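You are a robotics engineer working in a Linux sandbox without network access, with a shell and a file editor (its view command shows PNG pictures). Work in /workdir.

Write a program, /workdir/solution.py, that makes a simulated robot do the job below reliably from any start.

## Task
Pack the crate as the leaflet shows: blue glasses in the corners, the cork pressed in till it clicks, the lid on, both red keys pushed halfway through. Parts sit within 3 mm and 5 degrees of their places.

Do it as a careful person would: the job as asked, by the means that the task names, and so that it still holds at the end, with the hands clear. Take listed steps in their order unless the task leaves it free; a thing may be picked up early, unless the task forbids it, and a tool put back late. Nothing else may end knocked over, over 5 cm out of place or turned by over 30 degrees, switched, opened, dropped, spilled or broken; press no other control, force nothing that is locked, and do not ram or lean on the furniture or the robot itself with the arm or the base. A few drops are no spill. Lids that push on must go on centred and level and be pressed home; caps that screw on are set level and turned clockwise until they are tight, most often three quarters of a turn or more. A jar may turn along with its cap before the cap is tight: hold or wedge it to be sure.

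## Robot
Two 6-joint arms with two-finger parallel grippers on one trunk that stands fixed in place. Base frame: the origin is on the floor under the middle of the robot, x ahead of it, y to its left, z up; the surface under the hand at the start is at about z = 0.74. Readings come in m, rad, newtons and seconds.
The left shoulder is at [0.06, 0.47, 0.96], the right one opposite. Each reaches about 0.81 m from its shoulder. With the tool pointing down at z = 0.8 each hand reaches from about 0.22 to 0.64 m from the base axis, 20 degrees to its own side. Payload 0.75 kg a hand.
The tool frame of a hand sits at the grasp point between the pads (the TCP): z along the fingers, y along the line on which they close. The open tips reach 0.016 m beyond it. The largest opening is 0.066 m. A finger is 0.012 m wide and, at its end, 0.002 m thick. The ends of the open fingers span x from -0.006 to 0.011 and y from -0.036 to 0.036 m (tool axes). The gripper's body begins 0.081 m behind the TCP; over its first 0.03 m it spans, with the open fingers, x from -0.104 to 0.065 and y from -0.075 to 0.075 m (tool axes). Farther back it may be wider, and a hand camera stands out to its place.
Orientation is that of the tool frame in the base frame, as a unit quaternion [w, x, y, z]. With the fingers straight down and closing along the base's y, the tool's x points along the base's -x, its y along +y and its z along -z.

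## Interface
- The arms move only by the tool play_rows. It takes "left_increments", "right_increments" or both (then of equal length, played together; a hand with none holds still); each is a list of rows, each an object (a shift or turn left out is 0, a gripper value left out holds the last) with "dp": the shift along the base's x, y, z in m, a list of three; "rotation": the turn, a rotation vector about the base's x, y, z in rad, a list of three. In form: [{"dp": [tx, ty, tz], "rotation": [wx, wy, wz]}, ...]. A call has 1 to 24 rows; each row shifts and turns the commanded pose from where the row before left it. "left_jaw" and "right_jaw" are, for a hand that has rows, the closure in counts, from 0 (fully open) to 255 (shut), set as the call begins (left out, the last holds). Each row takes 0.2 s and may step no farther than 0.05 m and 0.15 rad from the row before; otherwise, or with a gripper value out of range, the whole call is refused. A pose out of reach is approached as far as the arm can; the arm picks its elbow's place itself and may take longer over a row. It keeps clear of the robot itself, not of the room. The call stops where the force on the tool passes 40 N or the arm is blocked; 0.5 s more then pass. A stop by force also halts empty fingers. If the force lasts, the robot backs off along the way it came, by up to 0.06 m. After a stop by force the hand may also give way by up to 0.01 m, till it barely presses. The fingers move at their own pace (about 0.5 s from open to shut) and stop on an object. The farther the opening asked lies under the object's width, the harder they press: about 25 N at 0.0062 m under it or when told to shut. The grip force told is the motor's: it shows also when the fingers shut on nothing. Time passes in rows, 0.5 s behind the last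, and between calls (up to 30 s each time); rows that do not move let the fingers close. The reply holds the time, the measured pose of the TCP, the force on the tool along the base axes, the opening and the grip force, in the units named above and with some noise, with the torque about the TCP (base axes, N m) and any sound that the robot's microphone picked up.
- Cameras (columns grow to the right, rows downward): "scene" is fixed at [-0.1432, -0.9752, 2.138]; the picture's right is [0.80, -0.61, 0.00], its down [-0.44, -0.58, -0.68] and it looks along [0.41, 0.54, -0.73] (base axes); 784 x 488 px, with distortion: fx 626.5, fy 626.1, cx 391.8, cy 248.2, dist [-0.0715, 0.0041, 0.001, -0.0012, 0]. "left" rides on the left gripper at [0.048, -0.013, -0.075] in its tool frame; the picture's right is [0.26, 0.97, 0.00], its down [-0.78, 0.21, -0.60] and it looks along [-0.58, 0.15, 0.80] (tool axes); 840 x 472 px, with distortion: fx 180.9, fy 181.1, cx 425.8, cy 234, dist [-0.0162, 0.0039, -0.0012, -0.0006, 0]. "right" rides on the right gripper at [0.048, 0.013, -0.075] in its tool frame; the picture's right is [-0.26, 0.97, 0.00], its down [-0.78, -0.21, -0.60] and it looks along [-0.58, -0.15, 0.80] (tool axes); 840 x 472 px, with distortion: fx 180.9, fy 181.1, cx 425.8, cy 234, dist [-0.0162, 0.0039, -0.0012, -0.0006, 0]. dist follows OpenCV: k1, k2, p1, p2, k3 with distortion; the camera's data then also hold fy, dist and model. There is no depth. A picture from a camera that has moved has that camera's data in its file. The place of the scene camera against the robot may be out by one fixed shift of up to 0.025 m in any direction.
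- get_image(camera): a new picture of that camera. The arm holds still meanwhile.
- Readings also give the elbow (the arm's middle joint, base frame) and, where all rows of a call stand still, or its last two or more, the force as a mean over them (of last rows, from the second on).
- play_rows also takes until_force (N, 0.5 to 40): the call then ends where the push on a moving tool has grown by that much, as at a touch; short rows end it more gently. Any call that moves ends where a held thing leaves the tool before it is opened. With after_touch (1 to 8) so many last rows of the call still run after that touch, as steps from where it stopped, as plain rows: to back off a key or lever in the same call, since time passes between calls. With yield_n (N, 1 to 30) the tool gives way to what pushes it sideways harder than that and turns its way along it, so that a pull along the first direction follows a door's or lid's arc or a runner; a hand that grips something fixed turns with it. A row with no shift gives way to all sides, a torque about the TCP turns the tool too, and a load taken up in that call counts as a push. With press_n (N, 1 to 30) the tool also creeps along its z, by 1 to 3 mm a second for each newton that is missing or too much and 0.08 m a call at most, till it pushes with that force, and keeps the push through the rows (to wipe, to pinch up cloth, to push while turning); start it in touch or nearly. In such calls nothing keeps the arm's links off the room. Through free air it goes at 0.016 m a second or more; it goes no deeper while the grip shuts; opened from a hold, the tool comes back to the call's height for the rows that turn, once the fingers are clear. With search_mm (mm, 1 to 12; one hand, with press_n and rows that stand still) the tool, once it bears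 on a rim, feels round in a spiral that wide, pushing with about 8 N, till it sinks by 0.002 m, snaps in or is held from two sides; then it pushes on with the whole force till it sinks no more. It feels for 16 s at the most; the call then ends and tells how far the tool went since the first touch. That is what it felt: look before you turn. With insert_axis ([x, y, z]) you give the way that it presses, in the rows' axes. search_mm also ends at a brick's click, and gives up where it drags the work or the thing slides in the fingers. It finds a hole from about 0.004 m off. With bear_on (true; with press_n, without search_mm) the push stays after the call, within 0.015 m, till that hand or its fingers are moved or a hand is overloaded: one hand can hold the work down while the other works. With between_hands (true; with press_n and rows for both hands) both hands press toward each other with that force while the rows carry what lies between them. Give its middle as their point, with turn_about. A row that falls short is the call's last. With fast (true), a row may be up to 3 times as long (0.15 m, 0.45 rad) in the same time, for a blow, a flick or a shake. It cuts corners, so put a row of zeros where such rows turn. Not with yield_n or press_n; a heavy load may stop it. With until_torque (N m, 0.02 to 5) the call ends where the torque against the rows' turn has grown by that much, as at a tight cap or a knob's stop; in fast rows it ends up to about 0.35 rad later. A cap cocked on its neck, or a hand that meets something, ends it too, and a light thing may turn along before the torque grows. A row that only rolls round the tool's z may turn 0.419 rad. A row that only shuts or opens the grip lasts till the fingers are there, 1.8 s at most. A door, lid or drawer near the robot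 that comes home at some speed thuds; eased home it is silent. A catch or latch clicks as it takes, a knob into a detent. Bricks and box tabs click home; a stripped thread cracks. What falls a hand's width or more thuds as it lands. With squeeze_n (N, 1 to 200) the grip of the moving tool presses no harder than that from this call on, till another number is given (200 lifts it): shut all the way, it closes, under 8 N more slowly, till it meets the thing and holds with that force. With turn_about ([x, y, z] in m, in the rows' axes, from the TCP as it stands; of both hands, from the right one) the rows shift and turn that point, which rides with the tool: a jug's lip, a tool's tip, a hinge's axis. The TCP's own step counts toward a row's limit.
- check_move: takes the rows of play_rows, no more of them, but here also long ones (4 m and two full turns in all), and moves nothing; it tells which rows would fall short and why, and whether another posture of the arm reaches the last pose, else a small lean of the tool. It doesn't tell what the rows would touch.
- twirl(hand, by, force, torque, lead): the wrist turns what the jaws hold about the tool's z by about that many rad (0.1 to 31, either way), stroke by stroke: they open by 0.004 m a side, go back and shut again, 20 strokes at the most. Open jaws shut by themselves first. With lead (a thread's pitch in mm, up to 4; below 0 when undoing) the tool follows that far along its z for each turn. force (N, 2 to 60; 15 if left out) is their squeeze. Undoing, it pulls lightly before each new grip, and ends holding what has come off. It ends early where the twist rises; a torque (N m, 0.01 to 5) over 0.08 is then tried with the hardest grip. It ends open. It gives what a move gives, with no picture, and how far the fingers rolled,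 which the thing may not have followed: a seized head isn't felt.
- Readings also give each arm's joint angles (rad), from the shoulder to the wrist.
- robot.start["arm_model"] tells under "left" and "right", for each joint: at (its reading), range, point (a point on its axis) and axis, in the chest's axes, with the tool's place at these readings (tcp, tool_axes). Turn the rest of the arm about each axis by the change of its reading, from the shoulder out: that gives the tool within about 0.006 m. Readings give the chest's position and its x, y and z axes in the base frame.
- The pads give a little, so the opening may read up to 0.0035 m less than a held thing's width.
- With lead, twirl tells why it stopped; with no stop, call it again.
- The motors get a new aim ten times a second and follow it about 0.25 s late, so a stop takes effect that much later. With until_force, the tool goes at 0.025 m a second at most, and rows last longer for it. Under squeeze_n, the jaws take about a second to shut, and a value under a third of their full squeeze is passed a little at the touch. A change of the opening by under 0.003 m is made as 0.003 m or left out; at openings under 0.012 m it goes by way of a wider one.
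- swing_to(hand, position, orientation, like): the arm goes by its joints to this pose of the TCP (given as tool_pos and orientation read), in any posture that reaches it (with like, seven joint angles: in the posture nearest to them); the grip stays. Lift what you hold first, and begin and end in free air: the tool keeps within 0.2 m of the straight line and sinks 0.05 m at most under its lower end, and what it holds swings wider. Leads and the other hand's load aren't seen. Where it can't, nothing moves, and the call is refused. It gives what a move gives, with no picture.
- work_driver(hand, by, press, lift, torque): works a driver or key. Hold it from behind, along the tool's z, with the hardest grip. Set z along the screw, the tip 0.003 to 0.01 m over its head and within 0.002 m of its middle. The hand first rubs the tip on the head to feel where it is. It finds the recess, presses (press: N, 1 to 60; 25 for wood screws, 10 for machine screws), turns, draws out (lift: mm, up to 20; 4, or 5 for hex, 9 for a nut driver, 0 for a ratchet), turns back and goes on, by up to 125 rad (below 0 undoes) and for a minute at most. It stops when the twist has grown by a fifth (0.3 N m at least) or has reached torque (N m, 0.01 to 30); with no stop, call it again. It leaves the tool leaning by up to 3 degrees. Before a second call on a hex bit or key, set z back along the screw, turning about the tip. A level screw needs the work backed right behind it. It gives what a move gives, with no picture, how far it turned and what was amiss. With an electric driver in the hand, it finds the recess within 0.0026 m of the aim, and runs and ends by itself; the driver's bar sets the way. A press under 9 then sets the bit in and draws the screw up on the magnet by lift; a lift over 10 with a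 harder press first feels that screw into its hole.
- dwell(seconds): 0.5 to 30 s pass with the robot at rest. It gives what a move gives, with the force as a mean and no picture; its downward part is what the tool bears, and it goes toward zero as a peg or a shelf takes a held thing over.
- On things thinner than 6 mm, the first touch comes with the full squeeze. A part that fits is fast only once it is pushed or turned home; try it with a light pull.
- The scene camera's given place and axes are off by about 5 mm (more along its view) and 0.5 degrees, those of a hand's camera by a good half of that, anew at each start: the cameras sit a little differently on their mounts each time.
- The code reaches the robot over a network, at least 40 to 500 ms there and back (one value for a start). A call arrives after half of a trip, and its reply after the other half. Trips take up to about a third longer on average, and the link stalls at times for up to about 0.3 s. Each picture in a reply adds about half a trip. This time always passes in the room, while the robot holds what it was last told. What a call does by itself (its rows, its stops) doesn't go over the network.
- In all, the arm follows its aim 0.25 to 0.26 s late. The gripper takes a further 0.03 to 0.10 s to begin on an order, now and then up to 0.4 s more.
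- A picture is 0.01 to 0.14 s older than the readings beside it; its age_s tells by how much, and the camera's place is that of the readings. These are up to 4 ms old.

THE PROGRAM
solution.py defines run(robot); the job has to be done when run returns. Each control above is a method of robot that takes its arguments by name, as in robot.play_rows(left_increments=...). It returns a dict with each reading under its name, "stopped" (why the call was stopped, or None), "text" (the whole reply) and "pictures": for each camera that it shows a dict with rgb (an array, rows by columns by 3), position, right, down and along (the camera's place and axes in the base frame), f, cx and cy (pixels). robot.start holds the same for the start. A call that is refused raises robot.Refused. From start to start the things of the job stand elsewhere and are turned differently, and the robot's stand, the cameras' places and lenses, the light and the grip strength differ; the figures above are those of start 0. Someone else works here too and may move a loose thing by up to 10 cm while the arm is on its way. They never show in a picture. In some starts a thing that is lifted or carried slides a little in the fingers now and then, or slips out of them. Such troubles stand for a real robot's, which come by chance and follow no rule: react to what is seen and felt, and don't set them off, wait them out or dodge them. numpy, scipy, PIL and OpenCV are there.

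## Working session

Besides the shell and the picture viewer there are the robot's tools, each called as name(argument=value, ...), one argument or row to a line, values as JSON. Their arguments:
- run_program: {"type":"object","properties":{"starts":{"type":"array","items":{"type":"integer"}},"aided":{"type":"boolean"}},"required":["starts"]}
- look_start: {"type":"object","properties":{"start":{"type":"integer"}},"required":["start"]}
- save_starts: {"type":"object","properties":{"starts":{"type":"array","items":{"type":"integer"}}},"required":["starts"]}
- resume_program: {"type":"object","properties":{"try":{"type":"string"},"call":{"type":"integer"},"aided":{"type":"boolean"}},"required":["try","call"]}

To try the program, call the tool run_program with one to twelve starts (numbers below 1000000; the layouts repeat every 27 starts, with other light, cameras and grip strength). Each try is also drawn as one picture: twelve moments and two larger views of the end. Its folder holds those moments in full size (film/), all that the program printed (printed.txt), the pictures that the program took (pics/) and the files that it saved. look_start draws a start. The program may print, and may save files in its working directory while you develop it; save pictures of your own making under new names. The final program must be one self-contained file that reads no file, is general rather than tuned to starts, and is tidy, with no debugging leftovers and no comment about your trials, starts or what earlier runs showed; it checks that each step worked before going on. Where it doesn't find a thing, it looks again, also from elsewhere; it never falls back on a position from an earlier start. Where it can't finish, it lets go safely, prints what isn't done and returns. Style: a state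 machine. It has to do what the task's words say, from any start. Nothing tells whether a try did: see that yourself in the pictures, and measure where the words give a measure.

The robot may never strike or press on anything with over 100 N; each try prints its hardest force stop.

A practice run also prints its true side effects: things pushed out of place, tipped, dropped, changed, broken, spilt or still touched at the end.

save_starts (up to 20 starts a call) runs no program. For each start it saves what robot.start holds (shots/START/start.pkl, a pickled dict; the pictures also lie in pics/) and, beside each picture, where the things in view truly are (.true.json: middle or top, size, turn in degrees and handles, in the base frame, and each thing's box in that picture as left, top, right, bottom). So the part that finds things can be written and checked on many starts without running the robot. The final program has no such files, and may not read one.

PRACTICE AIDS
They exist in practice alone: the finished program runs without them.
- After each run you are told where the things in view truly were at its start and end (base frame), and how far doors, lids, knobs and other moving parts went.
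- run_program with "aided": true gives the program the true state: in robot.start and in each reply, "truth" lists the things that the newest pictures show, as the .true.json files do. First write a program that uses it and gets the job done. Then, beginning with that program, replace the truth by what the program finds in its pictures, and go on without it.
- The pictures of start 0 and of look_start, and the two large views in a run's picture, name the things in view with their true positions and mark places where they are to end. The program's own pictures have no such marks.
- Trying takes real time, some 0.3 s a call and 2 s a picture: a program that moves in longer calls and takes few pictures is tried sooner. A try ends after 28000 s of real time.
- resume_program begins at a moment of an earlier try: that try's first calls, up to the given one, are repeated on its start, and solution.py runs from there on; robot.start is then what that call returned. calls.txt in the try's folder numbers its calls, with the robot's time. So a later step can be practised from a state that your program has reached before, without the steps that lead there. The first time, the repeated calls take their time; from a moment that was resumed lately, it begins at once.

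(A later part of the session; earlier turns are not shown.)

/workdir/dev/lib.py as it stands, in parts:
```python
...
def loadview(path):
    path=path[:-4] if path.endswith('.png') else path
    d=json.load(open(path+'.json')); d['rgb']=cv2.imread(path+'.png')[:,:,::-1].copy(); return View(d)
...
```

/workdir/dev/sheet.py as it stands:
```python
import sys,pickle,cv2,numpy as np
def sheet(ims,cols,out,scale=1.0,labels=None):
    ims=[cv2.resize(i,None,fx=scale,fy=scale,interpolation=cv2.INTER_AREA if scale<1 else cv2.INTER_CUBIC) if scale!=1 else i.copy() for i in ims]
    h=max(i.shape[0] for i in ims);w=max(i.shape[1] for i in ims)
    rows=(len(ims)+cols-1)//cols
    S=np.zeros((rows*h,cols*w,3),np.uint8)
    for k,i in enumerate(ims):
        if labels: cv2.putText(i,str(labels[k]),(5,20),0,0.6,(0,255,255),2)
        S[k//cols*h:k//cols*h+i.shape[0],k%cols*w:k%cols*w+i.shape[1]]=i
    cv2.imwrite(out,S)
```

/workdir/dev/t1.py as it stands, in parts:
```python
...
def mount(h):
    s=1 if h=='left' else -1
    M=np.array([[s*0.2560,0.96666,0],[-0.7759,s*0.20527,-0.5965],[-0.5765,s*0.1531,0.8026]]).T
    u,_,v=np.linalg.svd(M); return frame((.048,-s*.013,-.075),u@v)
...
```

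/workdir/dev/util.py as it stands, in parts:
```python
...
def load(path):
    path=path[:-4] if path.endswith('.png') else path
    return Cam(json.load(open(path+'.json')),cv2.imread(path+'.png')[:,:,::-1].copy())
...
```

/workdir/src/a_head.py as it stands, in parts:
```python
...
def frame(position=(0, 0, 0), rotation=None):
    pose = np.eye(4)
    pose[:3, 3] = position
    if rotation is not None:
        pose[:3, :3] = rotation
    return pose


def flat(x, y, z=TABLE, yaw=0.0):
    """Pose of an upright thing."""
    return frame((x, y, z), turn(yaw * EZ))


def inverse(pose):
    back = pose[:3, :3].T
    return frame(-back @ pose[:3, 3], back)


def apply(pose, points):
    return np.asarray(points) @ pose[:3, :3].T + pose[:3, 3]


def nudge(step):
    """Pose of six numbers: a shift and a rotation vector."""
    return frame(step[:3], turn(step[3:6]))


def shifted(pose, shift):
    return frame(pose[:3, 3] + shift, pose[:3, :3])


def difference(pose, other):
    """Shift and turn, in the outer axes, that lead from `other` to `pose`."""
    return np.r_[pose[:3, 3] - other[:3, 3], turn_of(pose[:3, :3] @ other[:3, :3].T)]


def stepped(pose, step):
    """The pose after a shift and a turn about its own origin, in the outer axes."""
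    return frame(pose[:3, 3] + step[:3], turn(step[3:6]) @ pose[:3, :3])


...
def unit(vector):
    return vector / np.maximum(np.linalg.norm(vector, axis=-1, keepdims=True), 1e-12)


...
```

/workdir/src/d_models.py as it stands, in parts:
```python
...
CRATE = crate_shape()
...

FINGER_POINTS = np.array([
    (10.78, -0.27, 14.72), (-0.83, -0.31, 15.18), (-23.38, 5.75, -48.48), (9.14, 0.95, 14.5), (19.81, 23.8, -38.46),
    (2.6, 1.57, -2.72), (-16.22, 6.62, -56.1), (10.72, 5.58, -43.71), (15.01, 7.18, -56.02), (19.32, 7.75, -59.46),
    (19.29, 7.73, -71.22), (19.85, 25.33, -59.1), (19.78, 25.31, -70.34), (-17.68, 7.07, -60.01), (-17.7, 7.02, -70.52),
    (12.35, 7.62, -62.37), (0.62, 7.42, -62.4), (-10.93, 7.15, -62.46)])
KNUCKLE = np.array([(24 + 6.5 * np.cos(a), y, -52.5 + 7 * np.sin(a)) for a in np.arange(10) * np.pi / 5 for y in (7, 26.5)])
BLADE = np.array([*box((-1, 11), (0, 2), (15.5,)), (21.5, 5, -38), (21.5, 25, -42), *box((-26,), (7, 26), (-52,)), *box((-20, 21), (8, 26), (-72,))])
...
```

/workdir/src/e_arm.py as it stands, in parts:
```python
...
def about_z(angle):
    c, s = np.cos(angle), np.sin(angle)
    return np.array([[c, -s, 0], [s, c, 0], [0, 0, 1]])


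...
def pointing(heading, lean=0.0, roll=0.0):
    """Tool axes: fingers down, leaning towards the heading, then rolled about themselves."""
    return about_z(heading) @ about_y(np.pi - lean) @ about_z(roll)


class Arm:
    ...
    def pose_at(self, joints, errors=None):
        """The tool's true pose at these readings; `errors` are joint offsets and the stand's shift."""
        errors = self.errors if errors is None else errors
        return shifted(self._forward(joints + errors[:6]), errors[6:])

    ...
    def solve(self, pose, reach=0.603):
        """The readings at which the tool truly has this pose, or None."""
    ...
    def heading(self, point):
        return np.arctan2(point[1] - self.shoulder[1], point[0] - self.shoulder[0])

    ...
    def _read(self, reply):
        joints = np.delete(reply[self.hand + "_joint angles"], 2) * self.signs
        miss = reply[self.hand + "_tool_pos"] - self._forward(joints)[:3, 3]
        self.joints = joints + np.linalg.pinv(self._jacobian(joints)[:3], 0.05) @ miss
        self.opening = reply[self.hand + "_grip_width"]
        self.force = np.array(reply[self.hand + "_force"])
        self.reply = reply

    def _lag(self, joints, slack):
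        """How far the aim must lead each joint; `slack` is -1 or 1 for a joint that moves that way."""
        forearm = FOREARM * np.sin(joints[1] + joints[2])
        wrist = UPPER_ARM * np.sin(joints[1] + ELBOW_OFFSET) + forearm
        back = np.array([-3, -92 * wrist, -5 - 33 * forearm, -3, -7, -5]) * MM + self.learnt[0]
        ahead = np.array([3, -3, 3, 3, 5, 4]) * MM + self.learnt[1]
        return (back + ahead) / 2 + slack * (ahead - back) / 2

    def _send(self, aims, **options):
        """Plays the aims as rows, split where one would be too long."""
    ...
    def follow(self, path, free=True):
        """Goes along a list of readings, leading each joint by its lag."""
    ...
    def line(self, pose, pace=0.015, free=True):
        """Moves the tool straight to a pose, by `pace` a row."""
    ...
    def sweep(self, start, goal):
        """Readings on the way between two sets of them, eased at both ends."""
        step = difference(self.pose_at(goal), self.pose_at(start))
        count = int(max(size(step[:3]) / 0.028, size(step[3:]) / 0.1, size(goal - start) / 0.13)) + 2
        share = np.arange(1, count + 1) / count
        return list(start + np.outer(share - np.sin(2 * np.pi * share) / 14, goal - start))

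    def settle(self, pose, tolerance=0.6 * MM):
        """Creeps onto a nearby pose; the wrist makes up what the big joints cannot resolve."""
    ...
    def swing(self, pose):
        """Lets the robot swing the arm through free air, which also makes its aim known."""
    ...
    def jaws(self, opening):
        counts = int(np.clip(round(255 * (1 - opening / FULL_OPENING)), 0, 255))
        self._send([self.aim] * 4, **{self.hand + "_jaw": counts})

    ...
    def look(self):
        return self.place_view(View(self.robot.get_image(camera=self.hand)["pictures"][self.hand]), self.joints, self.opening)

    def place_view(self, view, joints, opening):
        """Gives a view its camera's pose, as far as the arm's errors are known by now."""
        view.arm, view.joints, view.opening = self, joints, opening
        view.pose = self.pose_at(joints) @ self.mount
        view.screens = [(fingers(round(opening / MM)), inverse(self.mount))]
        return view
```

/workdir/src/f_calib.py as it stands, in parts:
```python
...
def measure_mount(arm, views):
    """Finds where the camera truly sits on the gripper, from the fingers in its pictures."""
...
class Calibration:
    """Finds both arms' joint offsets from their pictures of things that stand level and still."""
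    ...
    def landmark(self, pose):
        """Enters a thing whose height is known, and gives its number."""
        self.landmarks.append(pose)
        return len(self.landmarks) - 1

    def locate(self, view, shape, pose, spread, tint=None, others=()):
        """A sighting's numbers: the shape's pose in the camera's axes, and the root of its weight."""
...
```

```bash
cd /workdir; python - <<'E'
p='/workdir/src/d_models.py'; s=open(p).read()
a=s.index('FINGER_POINTS = '); b=s.index('KNUCKLE = ')
s=s[:a]+'''FINGER_POINTS = np.array([
    (10.8, -0.3, 14.8), (-1.1, -0.4, 15.1), (-23.7, 5.7, -48.4), (8.5, 1.8, 14.7), (19.3, 24.2, -38.4), (2.3, 1.5, -2.5),
    (-16.6, 6.6, -56.0), (10.4, 5.6, -43.8), (15.0, 7.1, -56.0), (18.8, 7.8, -59.0), (18.8, 7.8, -70.4), (19.2, 25.9, -59.1),
    (19.0, 26.1, -70.4), (-18.1, 7.1, -60.0), (-18.1, 7.0, -70.5), (12.0, 7.6, -62.3), (0.2, 7.4, -62.3), (-11.4, 7.2, -62.3)])
'''+s[b:]
open(p,'w').write(s)
E
cat > build.py <<'E'
"""python build.py [dev tail ...]: concatenates src/*.py (+ dev tails) into solution.py"""
import glob,sys
parts=[open(f).read().strip('\n') for f in sorted(glob.glob('/workdir/src/*.py'))+sys.argv[1:]]
open('/workdir/solution.py','w').write('\n\n\n'.join(parts)+'\n')
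compile(open('/workdir/solution.py').read(),'solution.py','exec')
E
cat > dev/spy.py <<'E'
import pickle,numpy as np
class Spy:
    """wraps robot, logs every call to spy.pkl (without pictures)"""
    def __init__(s,robot):
        s.r=robot; s.start=robot.start; s.Refused=robot.Refused; s.f=open('spy.pkl','wb'); s.last=robot.start; s.n=0
        s.put('start',{},robot.start)
    def put(s,name,k,r):
        pickle.dump((name,k,{a:b for a,b in r.items() if a not in('pictures','text')}),s.f); s.f.flush()
    def note(s,tag,**k): s.put('note',{'tag':tag},k)
    def __getattr__(s,name):
        f=getattr(s.r,name)
        def call(**k):
            r=f(**k); s.n+=1; s.put(name,k,r)
            if name!='get_image': s.last=r
            return r
        return call
def readspy(d):
    out=[]
    with open(d+'/spy.pkl','rb') as f:
        while True:
            try: out.append(pickle.load(f))
            except Exception: return out
E
cat > dev/x1.py <<'E'
import sys; sys.path.insert(0,'/workdir/dev')
from spy import Spy
np.set_printoptions(precision=2,suppress=True,linewidth=160)
BOX=np.array([[0,.036,.016],[0,-.036,.016],[.07,.075,-.081],[.07,-.075,-.081],[-.104,.075,-.081],[-.104,-.075,-.081],[.06,0,-.06]])
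def gaze(arm,target,distance,axes,aside=0,ahead=.1):
    return frame(target-axes@(arm.mount[:3,3]+distance*unit(np.array([-ahead,np.tan(aside),1]))),axes)
def fly(arm,pose): arm.follow(arm.sweep(arm.joints,arm.solve(pose)))
def run(robot):
    robot=Spy(robot); T={}
    for t in robot.start['truth']: T.setdefault(t['name'],[]).append(t)
    arms=[Arm(robot,h) for h in HANDS]; cal=Calibration(arms); rng=np.random.default_rng(1)
    home=lambda a:frame((.33,.36*a.side,1.0),pointing(-.4*a.side,10*DEG))
    for a in arms: a.swing(home(a))
    C=T['plywood crate'][0]; C=flat(*C['centre'][:2],yaw=(C['yaw']+90)*DEG); lm=cal.landmark(C); c=C[:3,3]+.04*EZ
    for a in arms:
        robot.note('survey'); vs=[]
        for p,hd,ln in (((.27,.33,1.02),0,0),((.42,.33,1.02),0,22),((.34,.10,1.02),-25,15)):
            fly(a,frame(np.array(p)*(1,a.side,1),pointing(hd*DEG*a.side,ln*DEG))); vs.append(a.look())
        f=measure_mount(a,vs); print('mount',f.support.round(2),f.x[:3]/MM)
        robot.note('calib')
        for k,(dh,roll,aside) in enumerate(((0,0,0),(35,-30,0),(35,60,20),(-35,30,0),(-35,-70,-20))):
            for ln,d in sorted(product(range(10,55,5),(.22,.25,.28,.31,.35)),key=lambda x:x[0]/200+x[1]):
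                P=gaze(a,c,d,pointing(a.heading(c)+dh*DEG,ln*DEG,roll*DEG),aside*DEG)
                if a.solve(P,.59) is not None and apply(P,BOX)[:,2].min()>.89: break
            fly(a,P); v=a.look()
            seen,root,f=cal.locate(v,CRATE,cal.landmarks[lm],np.r_[[.008]*3,[3*DEG]*3] if k==0 else np.r_[[.005]*3,[1.5*DEG]*3])
            if f.support>.55: cal.add(v,lm,seen,root); r=cal.solve()
            print(a.hand,ln,d,f.support.round(2),f.x[:3]/MM,f.x[3:]/DEG,r[-1].round(1))
        print(r,a.errors[:6]/DEG,a.errors[6:]/MM)
        fly(a,home(a))
    print('crate',(cal.landmarks[0]-C)[:3,3]/MM)
    for a in arms:
        names=('green flask','red lid key','card divider') if a.side>0 else ('orange cordial glass','blue cordial glass','crate lid')
        for name in names:
            for t in T[name][:2]:
                c=np.array(t['centre']); robot.note('close',name=name,thing=t); n=0
                for _ in range(2000):
                    P=gaze(a,c,rng.uniform(.11,.17)+.06*(name=='crate lid'),pointing(a.heading(c)+rng.uniform(-.7,.7),rng.uniform(0,.9),rng.uniform(-1.3,1.3)),rng.uniform(-.4,.4)*(name!='red lid key'),rng.uniform(0,.4))
                    B=apply(P,BOX)
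                    if a.solve(P,.59) is None or a.solve(shifted(P,.07*EZ),.6) is None or B[:,2].min()<(.80 if a.side>0 else .83) or B[:,0].max()>.72+.2*(a.side<0): continue
                    if np.abs(P[:2,3]-C[:2,3]).max()<.22 and B[:,2].min()<.875: continue
                    fly(a,shifted(P,.07*EZ)); a.line(P); e0=difference(P,a.pose); n0=robot.n; a.settle(P); e1=difference(P,a.pose)
                    robot.note('acc',e0=e0,e1=e1,n=robot.n-n0); a.look(); a.line(shifted(P,.07*EZ)); n+=1
                    if n==2: break
            fly(a,home(a))
    if T['plywood crate'][0]['centre'][0]>.53:
        L,R=arms; robot.note('side')
        G=frame((.33,.0,1.0),pointing(-60*DEG,0)); G=frame((.27,.08,.98),pointing(0,0))
        c=np.array([.27,.08,1.07])
        for roll in (0,45,90,-45,-90,-130):
            fly(L,G@frame(rotation=about_z(roll*DEG)))
            for k,(hd,ln) in enumerate(((75,95),(70,110))):
                P=gaze(R,c,.28,pointing(hd*DEG,ln*DEG,0),0,0)
                q=R.solve(P)
                if q is None: JOINT_LOW[4]=.05; q=R.solve(P); 
                if q is None: print('no side',k); continue
                fly(R,P); R.look()
        fly(R,home(R)); fly(L,home(L))
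        robot.note('press'); P=frame((.24,.0,.80),pointing(-60*DEG,0)); fly(L,shifted(P,.1*EZ)); L.jaws(0); L.line(P); L.line(shifted(P,-.04*EZ),.005)
        for k in range(10):
            goal=L.solve(shifted(P,-(.044+.006*k)*EZ)); L._send([goal+L._lag(goal,L.slack)]*3)
            print('press',6*k,(L.pose-P)[:3,3]/MM,L.force,(L.aim-L.joints)/MM)
        L.line(shifted(P,.1*EZ)); fly(L,home(L))
E
cat > dev/t11.py <<'E'
from lib import *
exec(open('/workdir/dev/x1.py').read())
class F: start=pickle.load(open('/workdir/shots/6/start.pkl','rb'))
R=Arm(F,'right'); L=Arm(F,'left')
c=np.array([.27,.08,1.07]); JOINT_LOW[4]=-1
for hd,ln in ((75,95),(70,110),(50,80),(95,80),(100,100),(40,100)):
    P=gaze(R,c,.28,pointing(hd*DEG,ln*DEG,0),0,0); print(hd,ln,P[:3,3],R.solve(P))
print(pointing(0,0),pointing(0,.3))
for a in (L,R):
  for p,hd,ln in (((.27,.33,1.02),0,0),((.42,.33,1.02),0,22),((.34,.10,1.02),-25,15)): print(a.solve(frame(np.array(p)*(1,a.side,1),pointing(hd*DEG*a.side,ln*DEG))))
print(L.solve(frame((.27,.08,.98),pointing(0,0))),L.solve(frame((.24,.0,.90),pointing(-1,0))))
E
cd dev; python t11.py
```

```text
75 95 [ 0.23 -0.12  1.1 ] [ 0.92 -0.35  2.57  2.59  0.82 -2.71]
70 110 [ 0.21 -0.12  1.04] None
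50 80 [ 0.16 -0.08  1.15] [ 1.7  -0.35  2.17 -1.57  0.81  1.75]
95 80 [ 0.3  -0.11  1.15] [ 0.56 -0.15  1.98  1.51  1.07 -1.78]
100 100 [ 0.32 -0.12  1.08] [ 0.48  0.16  2.14  1.9   1.47 -2.34]
40 100 [ 0.12 -0.07  1.08] [ 1.89  0.06  2.28 -1.96  1.43  2.4 ]
[[-1.  0.  0.]
 [ 0.  1.  0.]
 [-0.  0. -1.]] [[-0.96  0.    0.3 ]
 [ 0.    1.    0.  ]
 [-0.3   0.   -0.96]]
[-0.59 -0.34  2.06  0.    1.43 -0.59]
[-0.46 -0.12  1.89  0.19  1.03 -0.53]
[-0.98  0.21  1.46  0.14  1.25 -0.57]
[ 0.59 -0.34  2.06 -0.    1.43  0.59]
[ 0.46 -0.12  1.89 -0.19  1.03  0.53]
[ 0.98  0.21  1.46 -0.14  1.25  0.57]
[-1.08  0.3   1.43  0.    1.41 -1.08] [-1.21  0.58  1.26  0.    1.3  -0.21]
```

```bash
cd /workdir; python - <<'E'
p='dev/x1.py'; s=open(p).read()
a=s.index("            for k,(hd,ln) in enumerate(((75,95)"); b=s.index("        fly(R,home(R)); fly(L,home(L))")
s=s[:a]+'''            for hd,ln,rl,asd in ((85,65,-90,25),(85,72,-90,38)):
                P=gaze(R,c,.26,pointing(hd*DEG,ln*DEG,rl*DEG),asd*DEG,0.05); fly(R,P); R.look()
'''+s[b:]
open(p,'w').write(s)
E
cd dev; cat >> t11.py <<'E'
print()
for hd,ln,rl,asd in ((85,65,-90,25),(85,72,-90,38),(85,65,-90,-25),(85,72,-90,-38)):
    P=gaze(R,c,.26,pointing(hd*DEG,ln*DEG,rl*DEG),asd*DEG,0.05); print(P[:3,3],(P@R.mount)[:3,3],R.solve(P))
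E
python t11.py | tail -4
```

```text
[ 0.23 -0.01  1.25] [ 0.27 -0.09  1.27] [ 1.08 -0.11  1.45  0.54  0.78 -2.15]
[0.23 0.01 1.27] [ 0.27 -0.07  1.29] [ 1.1  -0.07  1.39  0.61  0.68 -2.19]
[ 0.22 -0.1   1.05] [ 0.26 -0.18  1.07] None
[ 0.22 -0.08  0.97] [ 0.26 -0.16  0.98] [ 0.95 -0.04  2.48  2.29  0.7   2.1 ]
```

```bash
cd /workdir; sed -i 's/((85,65,-90,25),(85,72,-90,38))/((85,50,-90,-40),(85,60,-90,-48))/' dev/x1.py; cd dev; sed -i 's/((85,65,-90,25),(85,72,-90,38),(85,65,-90,-25),(85,72,-90,-38))/((85,50,-90,-40),(85,60,-90,-48))/' t11.py; python t11.py | tail -2; cd ..; python build.py dev/x1.py
```

```text
[ 0.22 -0.11  1.03] [ 0.26 -0.18  1.07] [ 0.97 -0.29  2.22  0.79  0.56 -2.63]
[ 0.22 -0.09  0.96] [ 0.26 -0.17  0.99] [ 0.97 -0.11  2.42  1.88  0.46  2.52]
```

run_program(
  starts=[6,16,10,3,7,17],
  aided=true,
)

```text
start 6: the program crashed; ended at 575 s after 241 calls; force stops 0; side effects: none; picture: runs/008_start6/film.png
truly, at the start (base frame, m): plywood crate middle [0.559, 0.023, 0.798], turned -89.0 degrees; crate lid middle [0.762, -0.274, 0.757], turned -90.0 degrees; card divider middle [0.578, 0.26, 0.769], turned -90.0 degrees; card divider middle [0.612, 0.26, 0.769], turned -90.0 degrees; card divider middle [0.646, 0.26, 0.769], turned -90.0 degrees; card divider middle [0.68, 0.26, 0.769], turned -90.0 degrees; green flask middle [0.393, 0.305, 0.769], turned 68.0 degrees; red lid key middle [0.386, 0.128, 0.748], turned 34.0 degrees; red lid key middle [0.369, 0.231, 0.748], turned 152.0 degrees; blue cordial glass middle [0.588, -0.181, 0.779], turned 90.0 degrees; blue cordial glass middle [0.588, -0.247, 0.779], turned 90.0 degrees; blue cordial glass middle [0.588, -0.313, 0.779], turned 90.0 degrees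; blue cordial glass middle [0.588, -0.379, 0.779], turned 90.0 degrees; orange cordial glass middle [0.522, -0.181, 0.779], turned 90.0 degrees; orange cordial glass middle [0.522, -0.247, 0.779], turned 90.0 degrees; orange cordial glass middle [0.522, -0.313, 0.779], turned 90.0 degrees
truly, at the end (base frame, m): plywood crate middle [0.559, 0.023, 0.798], turned -89.0 degrees; crate lid middle [0.762, -0.274, 0.757], turned -90.0 degrees; card divider middle [0.578, 0.26, 0.769], turned -90.0 degrees; card divider middle [0.612, 0.26, 0.769], turned -90.0 degrees; card divider middle [0.646, 0.26, 0.769], turned -90.0 degrees; card divider middle [0.68, 0.26, 0.769], turned -90.0 degrees; green flask middle [0.393, 0.305, 0.769], turned 68.0 degrees; red lid key middle [0.386, 0.128, 0.748], turned 34.0 degrees; red lid key middle [0.369, 0.231, 0.748], turned 152.0 degrees; blue cordial glass middle [0.588, -0.181, 0.779], turned 90.0 degrees; blue cordial glass middle [0.588, -0.247, 0.779], turned 90.0 degrees; blue cordial glass middle [0.588, -0.313, 0.779], turned 90.0 degrees; blue cordial glass middle [0.588, -0.379, 0.779], turned 90.0 degrees; orange cordial glass middle [0.522, -0.181, 0.779], turned 90.0 degrees; orange cordial glass middle [0.522, -0.247, 0.779], turned 90.0 degrees; orange cordial glass middle [0.522, -0.313, 0.779], turned 90.0 degrees
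mount 0.83 [ 2.07 -0.13 -1.13]
left 25 0.22 0.62 [ 7.27  7.09 -4.  ] [ 1.03  0.86 -1.06] 0.0
left 25 0.22 0.81 [-5.41  2.07  7.29] [-1.77  3.16 -0.82] 6.6
left 20 0.28 0.77 [ 9.2   1.46 -1.17] [-0.59  1.12 -0.48] 3.2
left 25 0.22 0.8 [1.69 2.64 0.21] [ 0.2   0.54 -1.72] 1.5
left 20 0.28 0.78 [-2.03  0.82  1.55] [ 0.52  0.35 -0.24] 4.7
[23.73  1.65  2.73  1.41  4.66] [ 0.    0.9  -1.05  4.32 -2.81 -0.9 ] [ 0.   -0.    0.13]
mount 0.82 [-0.69  2.14  0.14]
right 30 0.22 0.81 [ 19.39  13.16 -16.1 ] [ 0.68 -2.04  2.81] 0.1
right 35 0.22 0.77 [0.22 0.87 0.27] [0.37 0.2  0.18] 1.1
right 25 0.31 0.8 [-0.95 -0.85  0.78] [-0.07  0.22 -0.1 ] 1.8
right 30 0.22 0.77 [-0.91  0.15 -0.26] [0.08 0.17 0.08] 1.7
right 25 0.28 0.77 [-0.85 -0.52  0.1 ] [0.15 0.02 0.04] 1.6
[23.73  1.69  2.73  1.44  4.66  1.13  2.21  2.25  1.86  1.59] [-0.23  0.19 -0.27  0.24  2.22 -1.95] [ 9.05  1.41 -1.11]
crate [3.7  0.53 0.  ]
Traceback (most recent call last):
  File "solution.py", line 844, in run
    fly(L,G@frame(rotation=about_z(roll*DEG)))
    ~~~^^^^^^^^^^^^^^^^^^^^^^^^^^^^^^^^^^^^^^^
  File "solution.py", line 800, in fly
    def fly(arm,pose): arm.follow(arm.sweep(arm.joints,arm.solve(pose)))
                                  ~~~~~~~~~^^^^^^^^^^^^^^^^^^^^^^^^^^^^
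  File "solution.py", line 671, in sweep
    step = difference(self.pose_at(goal), self.pose_at(start))
                      ~~~~~~~~~~~~^^^^^^
  File "solution.py", line 582, in pose_at
    return shifted(self._forward(joints + errors[:6]), errors[6:])
                                 ~~~~~~~^~~~~~~~~~~~
TypeError: unsupported operand type(s) for +: 'NoneType' and 'float'

start 16: the program ran to its end; ended at 331 s after 178 calls; force stops 0; side effects: none; picture: runs/008_start16/film.png
truly, at the start (base frame, m): plywood crate middle [0.491, 0.115, 0.798], turned -90.0 degrees; crate lid middle [0.72, -0.183, 0.757], turned -92.0 degrees; card divider middle [0.534, 0.362, 0.769], turned -84.0 degrees; card divider middle [0.568, 0.366, 0.769], turned -84.0 degrees; card divider middle [0.602, 0.369, 0.769], turned -84.0 degrees; card divider middle [0.636, 0.372, 0.769], turned -84.0 degrees; green flask middle [0.419, 0.474, 0.773], turned -51.0 degrees; red lid key middle [0.327, 0.254, 0.748], turned -68.0 degrees; red lid key middle [0.635, 0.081, 0.748], turned -125.0 degrees; blue cordial glass middle [0.538, -0.081, 0.779], turned 90.0 degrees; blue cordial glass middle [0.538, -0.147, 0.779], turned 90.0 degrees; blue cordial glass middle [0.538, -0.213, 0.779], turned 90.0 degrees; blue cordial glass middle [0.538, -0.279, 0.779], turned 90.0 degrees; orange cordial glass middle [0.472, -0.081, 0.779], turned 90.0 degrees; orange cordial glass middle [0.472, -0.147, 0.779], turned 90.0 degrees; orange cordial glass middle [0.472, -0.213, 0.779], turned 90.0 degrees
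truly, at the end (base frame, m): plywood crate middle [0.491, 0.115, 0.798], turned -90.0 degrees; crate lid middle [0.72, -0.183, 0.757], turned -92.0 degrees; card divider middle [0.534, 0.362, 0.769], turned -84.0 degrees; card divider middle [0.568, 0.366, 0.769], turned -84.0 degrees; card divider middle [0.602, 0.369, 0.769], turned -84.0 degrees; card divider middle [0.636, 0.372, 0.769], turned -84.0 degrees; green flask middle [0.419, 0.474, 0.773], turned -51.0 degrees; red lid key middle [0.327, 0.254, 0.748], turned -68.0 degrees; red lid key middle [0.635, 0.081, 0.748], turned -125.0 degrees; blue cordial glass middle [0.538, -0.147, 0.779], turned 90.0 degrees; blue cordial glass middle [0.538, -0.213, 0.779], turned 90.0 degrees; blue cordial glass middle [0.538, -0.279, 0.779], turned 90.0 degrees; orange cordial glass middle [0.472, -0.081, 0.779], turned 90.0 degrees; orange cordial glass middle [0.472, -0.213, 0.779], turned 90.0 degrees; orange cordial glass middle [0.472, -0.279, 0.779], turned 90.0 degrees; cork stopper middle [0.473, 0.374, 0.758], turned 96.0 degrees
mount 0.82 [ 3.62 -0.22 -5.6 ]
left 10 0.22 0.79 [0.64 5.49 1.49] [-2.42  2.66  3.7 ] 0.7
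left 10 0.22 0.79 [ 0.28 -0.16  0.72] [ 0.19 -0.02  0.08] 1.2
left 10 0.25 0.79 [-1.03  0.35  0.32] [-0.    0.28  0.  ] 1.0
left 10 0.22 0.82 [-0.94  0.08 -0.21] [-0.12  0.37 -0.02] 2.2
left 10 0.25 0.79 [-0.68 -0.44  1.12] [0.21 0.22 0.13] 2.2
[1.82 1.75 1.1  2.46 2.23] [ 0.    0.32 -0.67 -2.77 -2.24 -1.76] [-0.    0.   -0.31]
mount 0.83 [ 3.55  0.24 -0.17]
right 30 0.22 0.82 [-5.26  7.86  4.62] [0.85 1.59 3.37] 6.4
right 40 0.25 0.81 [1.12 1.29 4.05] [-2.02  0.74  0.89] 1.2
right 30 0.35 0.82 [ 0.58 -1.42  0.86] [ 0.01  0.3  -0.09] 3.0
right 35 0.25 0.82 [-0.5   0.42 -0.91] [-0.27  0.5   0.21] 4.1
right 30 0.31 0.81 [-0.53 -0.93 -0.47] [-0.23 -0.07  0.18] 2.1
[1.81 1.78 1.04 2.47 2.25 2.5  1.42 3.92 4.05 2.09] [-1.18 -0.13  0.21  2.66 -1.35 -6.6 ] [ 1.37 -1.3  -0.98]
crate [ 9.6  -1.34  0.  ]

start 10: the program ran to its end; ended at 335 s after 188 calls; force stops 0; side effects: none; picture: runs/008_start10/film.png
truly, at the start (base frame, m): plywood crate middle [0.516, -0.056, 0.798], turned -87.0 degrees; crate lid middle [0.762, -0.308, 0.757], turned -93.0 degrees; card divider middle [0.561, 0.202, 0.769], turned -89.0 degrees; card divider middle [0.595, 0.203, 0.769], turned -89.0 degrees; card divider middle [0.629, 0.204, 0.769], turned -89.0 degrees; card divider middle [0.663, 0.205, 0.769], turned -89.0 degrees; green flask middle [0.468, 0.29, 0.777], turned -169.0 degrees; red lid key middle [0.591, 0.073, 0.746], turned 151.0 degrees; red lid key middle [0.649, 0.361, 0.748], turned 12.0 degrees; blue cordial glass middle [0.588, -0.231, 0.779], turned 90.0 degrees; blue cordial glass middle [0.588, -0.297, 0.779], turned 90.0 degrees; blue cordial glass middle [0.588, -0.363, 0.779], turned 90.0 degrees; blue cordial glass middle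 [0.588, -0.429, 0.779], turned 90.0 degrees; orange cordial glass middle [0.522, -0.231, 0.779], turned 90.0 degrees; orange cordial glass middle [0.522, -0.297, 0.779], turned 90.0 degrees; orange cordial glass middle [0.522, -0.363, 0.779], turned 90.0 degrees
truly, at the end (base frame, m): plywood crate middle [0.516, -0.056, 0.798], turned -87.0 degrees; crate lid middle [0.762, -0.308, 0.757], turned -93.0 degrees; card divider middle [0.561, 0.202, 0.769], turned -89.0 degrees; card divider middle [0.595, 0.203, 0.769], turned -89.0 degrees; card divider middle [0.629, 0.204, 0.769], turned -89.0 degrees; card divider middle [0.663, 0.205, 0.769], turned -89.0 degrees; green flask middle [0.468, 0.29, 0.777], turned -169.0 degrees; red lid key middle [0.591, 0.073, 0.746], turned 151.0 degrees; red lid key middle [0.649, 0.361, 0.748], turned 12.0 degrees; blue cordial glass middle [0.588, -0.231, 0.779], turned 90.0 degrees; blue cordial glass middle [0.588, -0.297, 0.779], turned 90.0 degrees; blue cordial glass middle [0.588, -0.363, 0.779], turned 90.0 degrees; blue cordial glass middle [0.588, -0.429, 0.779], turned 90.0 degrees; orange cordial glass middle [0.522, -0.231, 0.779], turned 90.0 degrees; orange cordial glass middle [0.522, -0.297, 0.779], turned 90.0 degrees; orange cordial glass middle [0.522, -0.363, 0.779], turned 90.0 degrees
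mount 0.83 [ 3.04 -1.78  0.7 ]
left 25 0.22 0.8 [-1.56 -1.53  0.17] [-0.59 -0.28  1.94] 0.0
left 30 0.25 0.76 [-0.32 -1.07 -0.69] [-0.07  0.13 -0.09] 1.2
left 25 0.31 0.74 [-1.54  0.91 -0.42] [-0.05  0.21 -0.09] 1.6
left 30 0.25 0.79 [-0.18 -0.34  0.55] [-0.01  0.23  0.09] 1.4
left 20 0.31 0.78 [0.54 0.48 1.4 ] [ 0.11 -0.    0.04] 2.2
[1.69 2.18 1.79 1.24 2.16] [-0.   -0.14  0.19 -1.26  0.22 -0.49] [ 0.    0.   -0.91]
mount 0.85 [-3.1  -3.26  1.94]
right 15 0.22 0.8 [-6.49 -1.3   1.19] [-0.43  0.55 -2.74] 0.0
right 20 0.22 0.82 [-0.67 -0.16 -0.05] [0.1  0.27 0.01] 1.0
right 15 0.28 0.78 [-0.56 -0.42  0.82] [-0.2   0.09  0.07] 1.5
right 10 0.22 0.8 [ 0.09 -0.64 -0.34] [-0.17  0.06  0.05] 1.3
right 10 0.25 0.79 [-0.2  -0.16  0.35] [ 0.07 -0.01  0.12] 1.0
[1.69 2.18 1.78 1.24 2.16 0.69 1.67 1.47 1.42 1.03] [ 0.02 -0.03  0.13 -0.37 -0.62  2.47] [-2.26 -0.3  -0.56]
crate [ 0.86 -1.62  0.  ]

start 3: the program ran to its end; ended at 376 s after 191 calls; force stops 0; side effects: none; picture: runs/008_start3/film.png
truly, at the start (base frame, m): plywood crate middle [0.489, 0.025, 0.798], turned -89.0 degrees; crate lid middle [0.735, -0.201, 0.757], turned -111.0 degrees; card divider middle [0.518, 0.294, 0.769], turned -91.0 degrees; card divider middle [0.552, 0.293, 0.769], turned -91.0 degrees; card divider middle [0.586, 0.292, 0.769], turned -91.0 degrees; card divider middle [0.62, 0.291, 0.769], turned -91.0 degrees; green flask middle [0.449, 0.419, 0.774], turned -147.0 degrees; red lid key middle [0.487, 0.278, 0.756], turned -113.0 degrees; red lid key middle [0.637, 0.114, 0.748], turned 107.0 degrees; blue cordial glass middle [0.538, -0.141, 0.779], turned 91.0 degrees; blue cordial glass middle [0.539, -0.207, 0.779], turned 91.0 degrees; blue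 cordial glass middle [0.54, -0.273, 0.779], turned 91.0 degrees; blue cordial glass middle [0.541, -0.339, 0.779], turned 91.0 degrees; orange cordial glass middle [0.472, -0.142, 0.779], turned 91.0 degrees; orange cordial glass middle [0.473, -0.208, 0.779], turned 91.0 degrees; orange cordial glass middle [0.474, -0.274, 0.779], turned 91.0 degrees
truly, at the end (base frame, m): plywood crate middle [0.489, 0.025, 0.798], turned -89.0 degrees; crate lid middle [0.735, -0.201, 0.757], turned -111.0 degrees; card divider middle [0.518, 0.294, 0.769], turned -91.0 degrees; card divider middle [0.552, 0.293, 0.769], turned -91.0 degrees; card divider middle [0.586, 0.292, 0.769], turned -91.0 degrees; card divider middle [0.62, 0.291, 0.769], turned -91.0 degrees; green flask middle [0.449, 0.419, 0.774], turned -147.0 degrees; red lid key middle [0.487, 0.278, 0.756], turned -113.0 degrees; red lid key middle [0.637, 0.114, 0.748], turned 107.0 degrees; blue cordial glass middle [0.538, -0.141, 0.779], turned 91.0 degrees; blue cordial glass middle [0.539, -0.207, 0.779], turned 91.0 degrees; blue cordial glass middle [0.54, -0.273, 0.779], turned 91.0 degrees; blue cordial glass middle [0.541, -0.339, 0.779], turned 91.0 degrees; orange cordial glass middle [0.472, -0.142, 0.779], turned 91.0 degrees; orange cordial glass middle [0.473, -0.208, 0.779], turned 91.0 degrees; orange cordial glass middle [0.474, -0.274, 0.779], turned 91.0 degrees
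mount 0.83 [-1.73 -0.03 -2.4 ]
left 15 0.22 0.79 [-0.6  -0.42 -0.13] [ 0.55 -0.42  1.46] 0.0
left 15 0.22 0.79 [ 1.02 -0.51  0.19] [-0.21  0.19  0.07] 0.5
left 15 0.25 0.79 [-0.14 -0.07  0.46] [-0.24  0.14 -0.02] 1.5
left 20 0.22 0.8 [-0.9   0.28 -0.26] [-0.03  0.42  0.02] 2.5
left 10 0.25 0.76 [-0.06 -0.09  0.31] [ 0.22 -0.16 -0.03] 1.7
[0.8  0.82 1.73 2.72 1.68] [ 0.    0.   -0.24  0.62  0.69 -2.08] [-0.    0.   -1.11]
mount 0.79 [2.09 1.28 1.1 ]
right 20 0.22 0.77 [ 2.9  -3.2   0.94] [ 1.34  1.86 -0.89] 0.1
right 25 0.22 0.76 [ 0.29 -0.86  0.19] [-0.16  0.02  0.07] 0.9
right 20 0.28 0.79 [ 0.91 -0.66  0.53] [-0.02 -0.1  -0.01] 1.4
right 20 0.22 0.8 [-0.12 -0.73 -0.17] [-0.16  0.    0.05] 1.0
right 15 0.28 0.79 [-0.25 -0.46  0.02] [ 0.23 -0.01  0.13] 1.8
[0.8  0.82 1.73 2.73 1.68 1.1  1.59 1.49 1.39 1.83] [-0.15  0.   -0.17  1.65 -1.62 -0.11] [-0.33 -0.66 -1.02]
crate [2.51 3.73 0.  ]

start 7: the program ran to its end; ended at 395 s after 217 calls; force stops 0; side effects: none; picture: runs/008_start7/film.png
truly, at the start (base frame, m): plywood crate middle [0.507, -0.027, 0.798], turned -95.0 degrees; crate lid middle [0.703, -0.342, 0.757], turned -86.0 degrees; card divider middle [0.528, 0.21, 0.769], turned -90.0 degrees; card divider middle [0.562, 0.21, 0.769], turned -90.0 degrees; card divider middle [0.596, 0.21, 0.769], turned -90.0 degrees; card divider middle [0.63, 0.21, 0.769], turned -90.0 degrees; green flask middle [0.52, 0.339, 0.773], turned -83.0 degrees; red lid key middle [0.327, 0.081, 0.748], turned 123.0 degrees; red lid key middle [0.691, 0.355, 0.748], turned -1.0 degrees; blue cordial glass middle [0.531, -0.222, 0.779], turned 94.0 degrees; blue cordial glass middle [0.535, -0.288, 0.779], turned 94.0 degrees; blue cordial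 glass middle [0.54, -0.353, 0.779], turned 94.0 degrees; blue cordial glass middle [0.544, -0.419, 0.779], turned 94.0 degrees; orange cordial glass middle [0.465, -0.226, 0.779], turned 94.0 degrees; orange cordial glass middle [0.47, -0.292, 0.779], turned 94.0 degrees; orange cordial glass middle [0.474, -0.358, 0.779], turned 94.0 degrees
truly, at the end (base frame, m): plywood crate middle [0.507, -0.027, 0.798], turned -95.0 degrees; crate lid middle [0.703, -0.342, 0.757], turned -86.0 degrees; card divider middle [0.528, 0.21, 0.769], turned -90.0 degrees; card divider middle [0.562, 0.21, 0.769], turned -90.0 degrees; card divider middle [0.596, 0.21, 0.769], turned -90.0 degrees; card divider middle [0.63, 0.21, 0.769], turned -90.0 degrees; green flask middle [0.52, 0.339, 0.773], turned -83.0 degrees; red lid key middle [0.327, 0.081, 0.748], turned 123.0 degrees; red lid key middle [0.691, 0.355, 0.748], turned -1.0 degrees; blue cordial glass middle [0.531, -0.222, 0.779], turned 94.0 degrees; blue cordial glass middle [0.535, -0.288, 0.779], turned 94.0 degrees; blue cordial glass middle [0.54, -0.353, 0.779], turned 94.0 degrees; blue cordial glass middle [0.544, -0.419, 0.779], turned 94.0 degrees; orange cordial glass middle [0.465, -0.226, 0.779], turned 94.0 degrees; orange cordial glass middle [0.47, -0.292, 0.779], turned 94.0 degrees; orange cordial glass middle [0.474, -0.358, 0.779], turned 94.0 degrees
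mount 0.83 [ 2.54 -2.32 -0.31]
left 25 0.22 0.8 [ 0.25  1.41 -0.55] [0.55 0.62 1.07] 0.0
left 25 0.22 0.8 [ 0.69 -0.56  0.21] [-0.09  0.11  0.1 ] 0.5
left 25 0.28 0.78 [-2.62  0.14 -0.04] [-0.08  0.31 -0.09] 1.8
left 25 0.22 0.81 [-0.37 -0.47  0.28] [-0.16  0.24  0.15] 1.8
left 20 0.28 0.79 [0.3  0.49 1.18] [ 0.08  0.04 -0.01] 2.1
[2.3  1.51 1.75 1.69 2.07] [-0.    0.03 -0.1   0.29 -0.45 -1.23] [-0.    0.   -1.36]
mount 0.8 [ 3.52  3.77 -5.64]
right 15 0.22 0.77 [0.48 2.39 1.27] [ 2.55 -0.13 -2.71] 0.0
right 20 0.22 0.78 [-0.57 -0.46 -0.3 ] [0.04 0.14 0.16] 1.1
right 15 0.25 0.76 [-0.9   0.17 -0.19] [-0.13 -0.01  0.06] 1.1
right 15 0.22 0.75 [ 0.35 -0.48  0.24] [-0.07 -0.07  0.02] 1.0
right 10 0.25 0.77 [0.55 0.29 0.9 ] [ 0.24  0.08 -0.08] 2.3
[2.31 1.52 1.73 1.69 2.08 0.86 1.65 1.7  0.78 2.28] [-0.57 -0.22 -0.21  2.77  0.57  1.32] [ 2.78 -1.35 -2.28]
crate [0.19 2.2  0.  ]

start 17: the program ran to its end; ended at 309 s after 180 calls; force stops 0; side effects: none; picture: runs/008_start17/film.png
truly, at the start (base frame, m): plywood crate middle [0.463, 0.062, 0.798], turned -100.0 degrees; crate lid middle [0.728, -0.251, 0.757], turned -105.0 degrees; card divider middle [0.528, 0.31, 0.769], turned -90.0 degrees; card divider middle [0.562, 0.31, 0.769], turned -90.0 degrees; card divider middle [0.596, 0.31, 0.769], turned -90.0 degrees; card divider middle [0.63, 0.31, 0.769], turned -90.0 degrees; green flask middle [0.274, 0.323, 0.769], turned 144.0 degrees; red lid key middle [0.389, 0.255, 0.748], turned -172.0 degrees; red lid key middle [0.607, 0.175, 0.746], turned 151.0 degrees; blue cordial glass middle [0.543, -0.148, 0.779], turned 87.0 degrees; blue cordial glass middle [0.54, -0.214, 0.779], turned 87.0 degrees; blue cordial glass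 middle [0.537, -0.28, 0.779], turned 87.0 degrees; blue cordial glass middle [0.533, -0.346, 0.779], turned 87.0 degrees; orange cordial glass middle [0.477, -0.145, 0.779], turned 87.0 degrees; orange cordial glass middle [0.474, -0.211, 0.779], turned 87.0 degrees; orange cordial glass middle [0.471, -0.277, 0.779], turned 87.0 degrees
truly, at the end (base frame, m): plywood crate middle [0.463, 0.062, 0.798], turned -100.0 degrees; crate lid middle [0.728, -0.251, 0.757], turned -105.0 degrees; card divider middle [0.528, 0.31, 0.769], turned -90.0 degrees; card divider middle [0.562, 0.31, 0.769], turned -90.0 degrees; card divider middle [0.596, 0.31, 0.769], turned -90.0 degrees; card divider middle [0.63, 0.31, 0.769], turned -90.0 degrees; green flask middle [0.274, 0.323, 0.769], turned 144.0 degrees; red lid key middle [0.389, 0.255, 0.748], turned -172.0 degrees; red lid key middle [0.607, 0.175, 0.746], turned 151.0 degrees; blue cordial glass middle [0.543, -0.148, 0.779], turned 87.0 degrees; blue cordial glass middle [0.54, -0.214, 0.779], turned 87.0 degrees; blue cordial glass middle [0.537, -0.28, 0.779], turned 87.0 degrees; blue cordial glass middle [0.533, -0.346, 0.779], turned 87.0 degrees; orange cordial glass middle [0.477, -0.145, 0.779], turned 87.0 degrees; orange cordial glass middle [0.474, -0.211, 0.779], turned 87.0 degrees; orange cordial glass middle [0.471, -0.277, 0.779], turned 87.0 degrees
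mount 0.85 [-2.32  1.61  0.76]
left 10 0.22 0.81 [-2.9  -3.9  -0.83] [-0.17 -1.64 -0.88] 0.0
left 10 0.22 0.81 [-0.43  0.81 -0.18] [0.12 0.08 0.02] 0.8
left 10 0.25 0.78 [ 0.23 -0.47 -0.01] [-0.04  0.1  -0.01] 0.7
left 10 0.22 0.82 [-0.89 -0.44  0.25] [-0.16  0.25  0.13] 1.7
left 10 0.25 0.81 [-0.48  0.38  0.18] [ 0.16  0.07 -0.01] 1.1
[0.88 1.17 0.73 1.91 1.08] [ 0.   -0.05  0.18 -0.09  1.47  1.01] [ 0.   -0.    0.09]
mount 0.82 [0.96 2.48 0.45]
right 25 0.22 0.79 [-5.63 -0.34  2.51] [ 1.37 -0.53 -2.47] 0.0
right 25 0.22 0.78 [-0.53  0.14  0.06] [ 0.42  0.12 -0.  ] 1.3
right 20 0.28 0.77 [-0.87 -0.4   0.23] [-0.06  0.07  0.01] 0.7
right 25 0.22 0.75 [ 0.78 -0.87  0.23] [-0.17  0.08  0.11] 2.0
right 20 0.28 0.79 [0.21 0.59 1.08] [0.29 0.04 0.02] 2.1
[0.88 1.17 0.73 1.91 1.07 1.32 2.15 0.82 1.98 2.1 ] [-0.04 -0.09 -0.31  1.65  1.07  1.6 ] [ 0.41 -2.86 -1.33]
crate [-5.94  2.01  0.  ]
```

```bash
cd /workdir/dev; ls ../runs/008_start16/pics | head -5; cat >> lib.py <<'E'
from spy import readspy
np.set_printoptions(precision=2,suppress=True,linewidth=170)
class FakeRobot:
    def __init__(s,start): s.start=start
def loadrun(d):
    """-> arms, shots [(tag,note,hand,joints,opening,png)], truth"""
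    L=readspy(d); arms={h:Arm(FakeRobot(L[0][2]),h) for h in HANDS}; shots=[]; tag=None; note={}; n=0; truth={}
    pics=[p for p in sorted(glob.glob(d+'/pics/*.png'),key=lambda p:int(os.path.basename(p).split('_')[0])) if not os.path.basename(p).startswith('000')]
    for name,k,r in L:
        for t in r.get('truth',[]): truth.setdefault((t['name'],tuple(t['centre'])),t)
        if name=='note':
            if k['tag']!='acc': tag,note=k['tag'],r
        elif name=='get_image':
            a=arms[k['camera']]; shots.append((tag,note,a.hand,a.joints,a.opening,pics[n])); n+=1
        elif name!='start':
            for a in arms.values():
                if a.hand+'_tool_pos' in r: a._read(r)
    return arms,shots,list(truth.values())
def shotview(arms,s): return arms[s[2]].place_view(loadview(s[5]),s[3],s[4])
E
cat > t12.py <<'E'
from lib import *
A=[]; out={}
for s in (6,16,10,3,7,17):
    d=f'/workdir/runs/008_start{s}'
    A+=[np.r_[r['e0'][:3]/MM,r['e0'][3:]/DEG,r['e1'][:3]/MM,r['e1'][3:]/DEG,r['n']] for n,k,r in readspy(d) if n=='note' and k['tag']=='acc']
    arms,shots,T=loadrun(d); cal=Calibration(list(arms.values()))
    C=[t for t in T if t['name']=='plywood crate'][0]; C=flat(*C['centre'][:2],yaw=(C['yaw']+90)*DEG); lm=cal.landmark(C)
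    for h,a in arms.items():
        measure_mount(a,[shotview(arms,x) for x in shots if x[0]=='survey' and x[2]==h])
        S=[x for x in shots if x[0]=='calib' and x[2]==h]
        for k,x in enumerate(S[1:]+S[:1]):
            v=shotview(arms,x); seen,root,f=cal.locate(v,CRATE,cal.landmarks[lm],np.r_[[.008]*3,[3*DEG]*3] if k==0 else np.r_[[.005]*3,[1.5*DEG]*3])
            if f.support>.7: cal.add(v,lm,seen,root); r=cal.solve()
            else: print(s,h,k,f.support)
    out[s]=({h:(a.errors,a.mount) for h,a in arms.items()},cal.landmarks[0])
    for h,a in arms.items():
        SS=[q for q in cal.sightings if q.arm is a]
        def res(x):
            Cc=stepped(cal.landmarks[0],[x[15],x[16],0,0,0,x[17]]); M=nudge(x[9:15])
            return np.r_[np.ravel([q.root@difference(inverse(a.pose_at(q.joints,x[:9])@M)@Cc@inverse(q.seen),np.eye(4)) for q in SS]),x[:9]/cal.SPREAD,x[9:12]/.002,x[12:15]/(.5*DEG),x[15:]/.01]
        o=least_squares(res,np.r_[a.errors,np.zeros(9)],x_scale=.01); print(s,h,'mount',o.x[9:12]/MM,o.x[12:15]/DEG,'rms',np.sqrt((o.fun[:30]**2).mean()).round(2),'was',np.sqrt((res(np.r_[a.errors,np.zeros(9)])[:30]**2).mean()).round(2))
pickle.dump(out,open('cal8.pkl','wb'))
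A=np.array(A); print(len(A)); print(np.percentile(abs(A),[50,90,100],axis=0)); print(A.mean(0))
E
python t12.py
```

```text
000_left.json
000_left.png
000_right.json
000_right.png
000_scene.json
6 right 0 0.520537928336553
6 left mount [ 0.34 -0.39 -0.45] [-0.03 -0.18 -0.01] rms 0.85 was 0.95
6 right mount [0.38 0.55 0.16] [ 0.01 -0.17 -0.03] rms 0.46 was 0.6
16 left mount [ 0.28 -0.17  0.4 ] [-0.1  -0.25 -0.03] rms 0.57 was 0.8
16 right mount [ 0.29  0.49 -0.14] [ 0.07 -0.29 -0.1 ] rms 0.95 was 1.22
10 left mount [ 0.05 -0.4  -0.31] [-0.09 -0.15 -0.01] rms 0.6 was 0.76
10 right mount [ 0.28  0.47 -0.03] [ 0.06 -0.17  0.04] rms 0.36 was 0.53
3 left mount [ 0.08 -0.18 -0.32] [-0.08 -0.19 -0.03] rms 0.56 was 0.7
3 right mount [-0.02  0.63  0.22] [ 0.04 -0.03 -0.  ] rms 0.46 was 0.61
7 left mount [ 0.3  -0.39  0.03] [-0.11 -0.18 -0.02] rms 0.54 was 0.77
7 right mount [-0.04  0.21 -1.06] [ 0.   -0.09  0.02] rms 0.57 was 0.63
17 left mount [ 0.53 -0.23 -0.24] [-0.01 -0.16  0.02] rms 0.33 was 0.5
17 right mount [0.34 0.33 0.35] [-0.06 -0.19  0.02] rms 0.49 was 0.71
110
[[ 0.63  0.61  1.1   0.12  0.17  0.15  0.34  0.35  0.55  0.15  0.13  0.12  5.  ]
 [ 2.01  1.89  4.24  0.34  0.48  0.4   1.53  1.09  1.74  0.39  0.37  0.3   5.  ]
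 [15.95  4.55  9.95  1.9   4.02  1.84 11.33  5.55  7.31  1.1   3.07  1.88  5.  ]]
[ 1.02 -0.14  0.53 -0.02 -0.17  0.06  0.21  0.11  0.22  0.03 -0.05  0.06  4.05]
```

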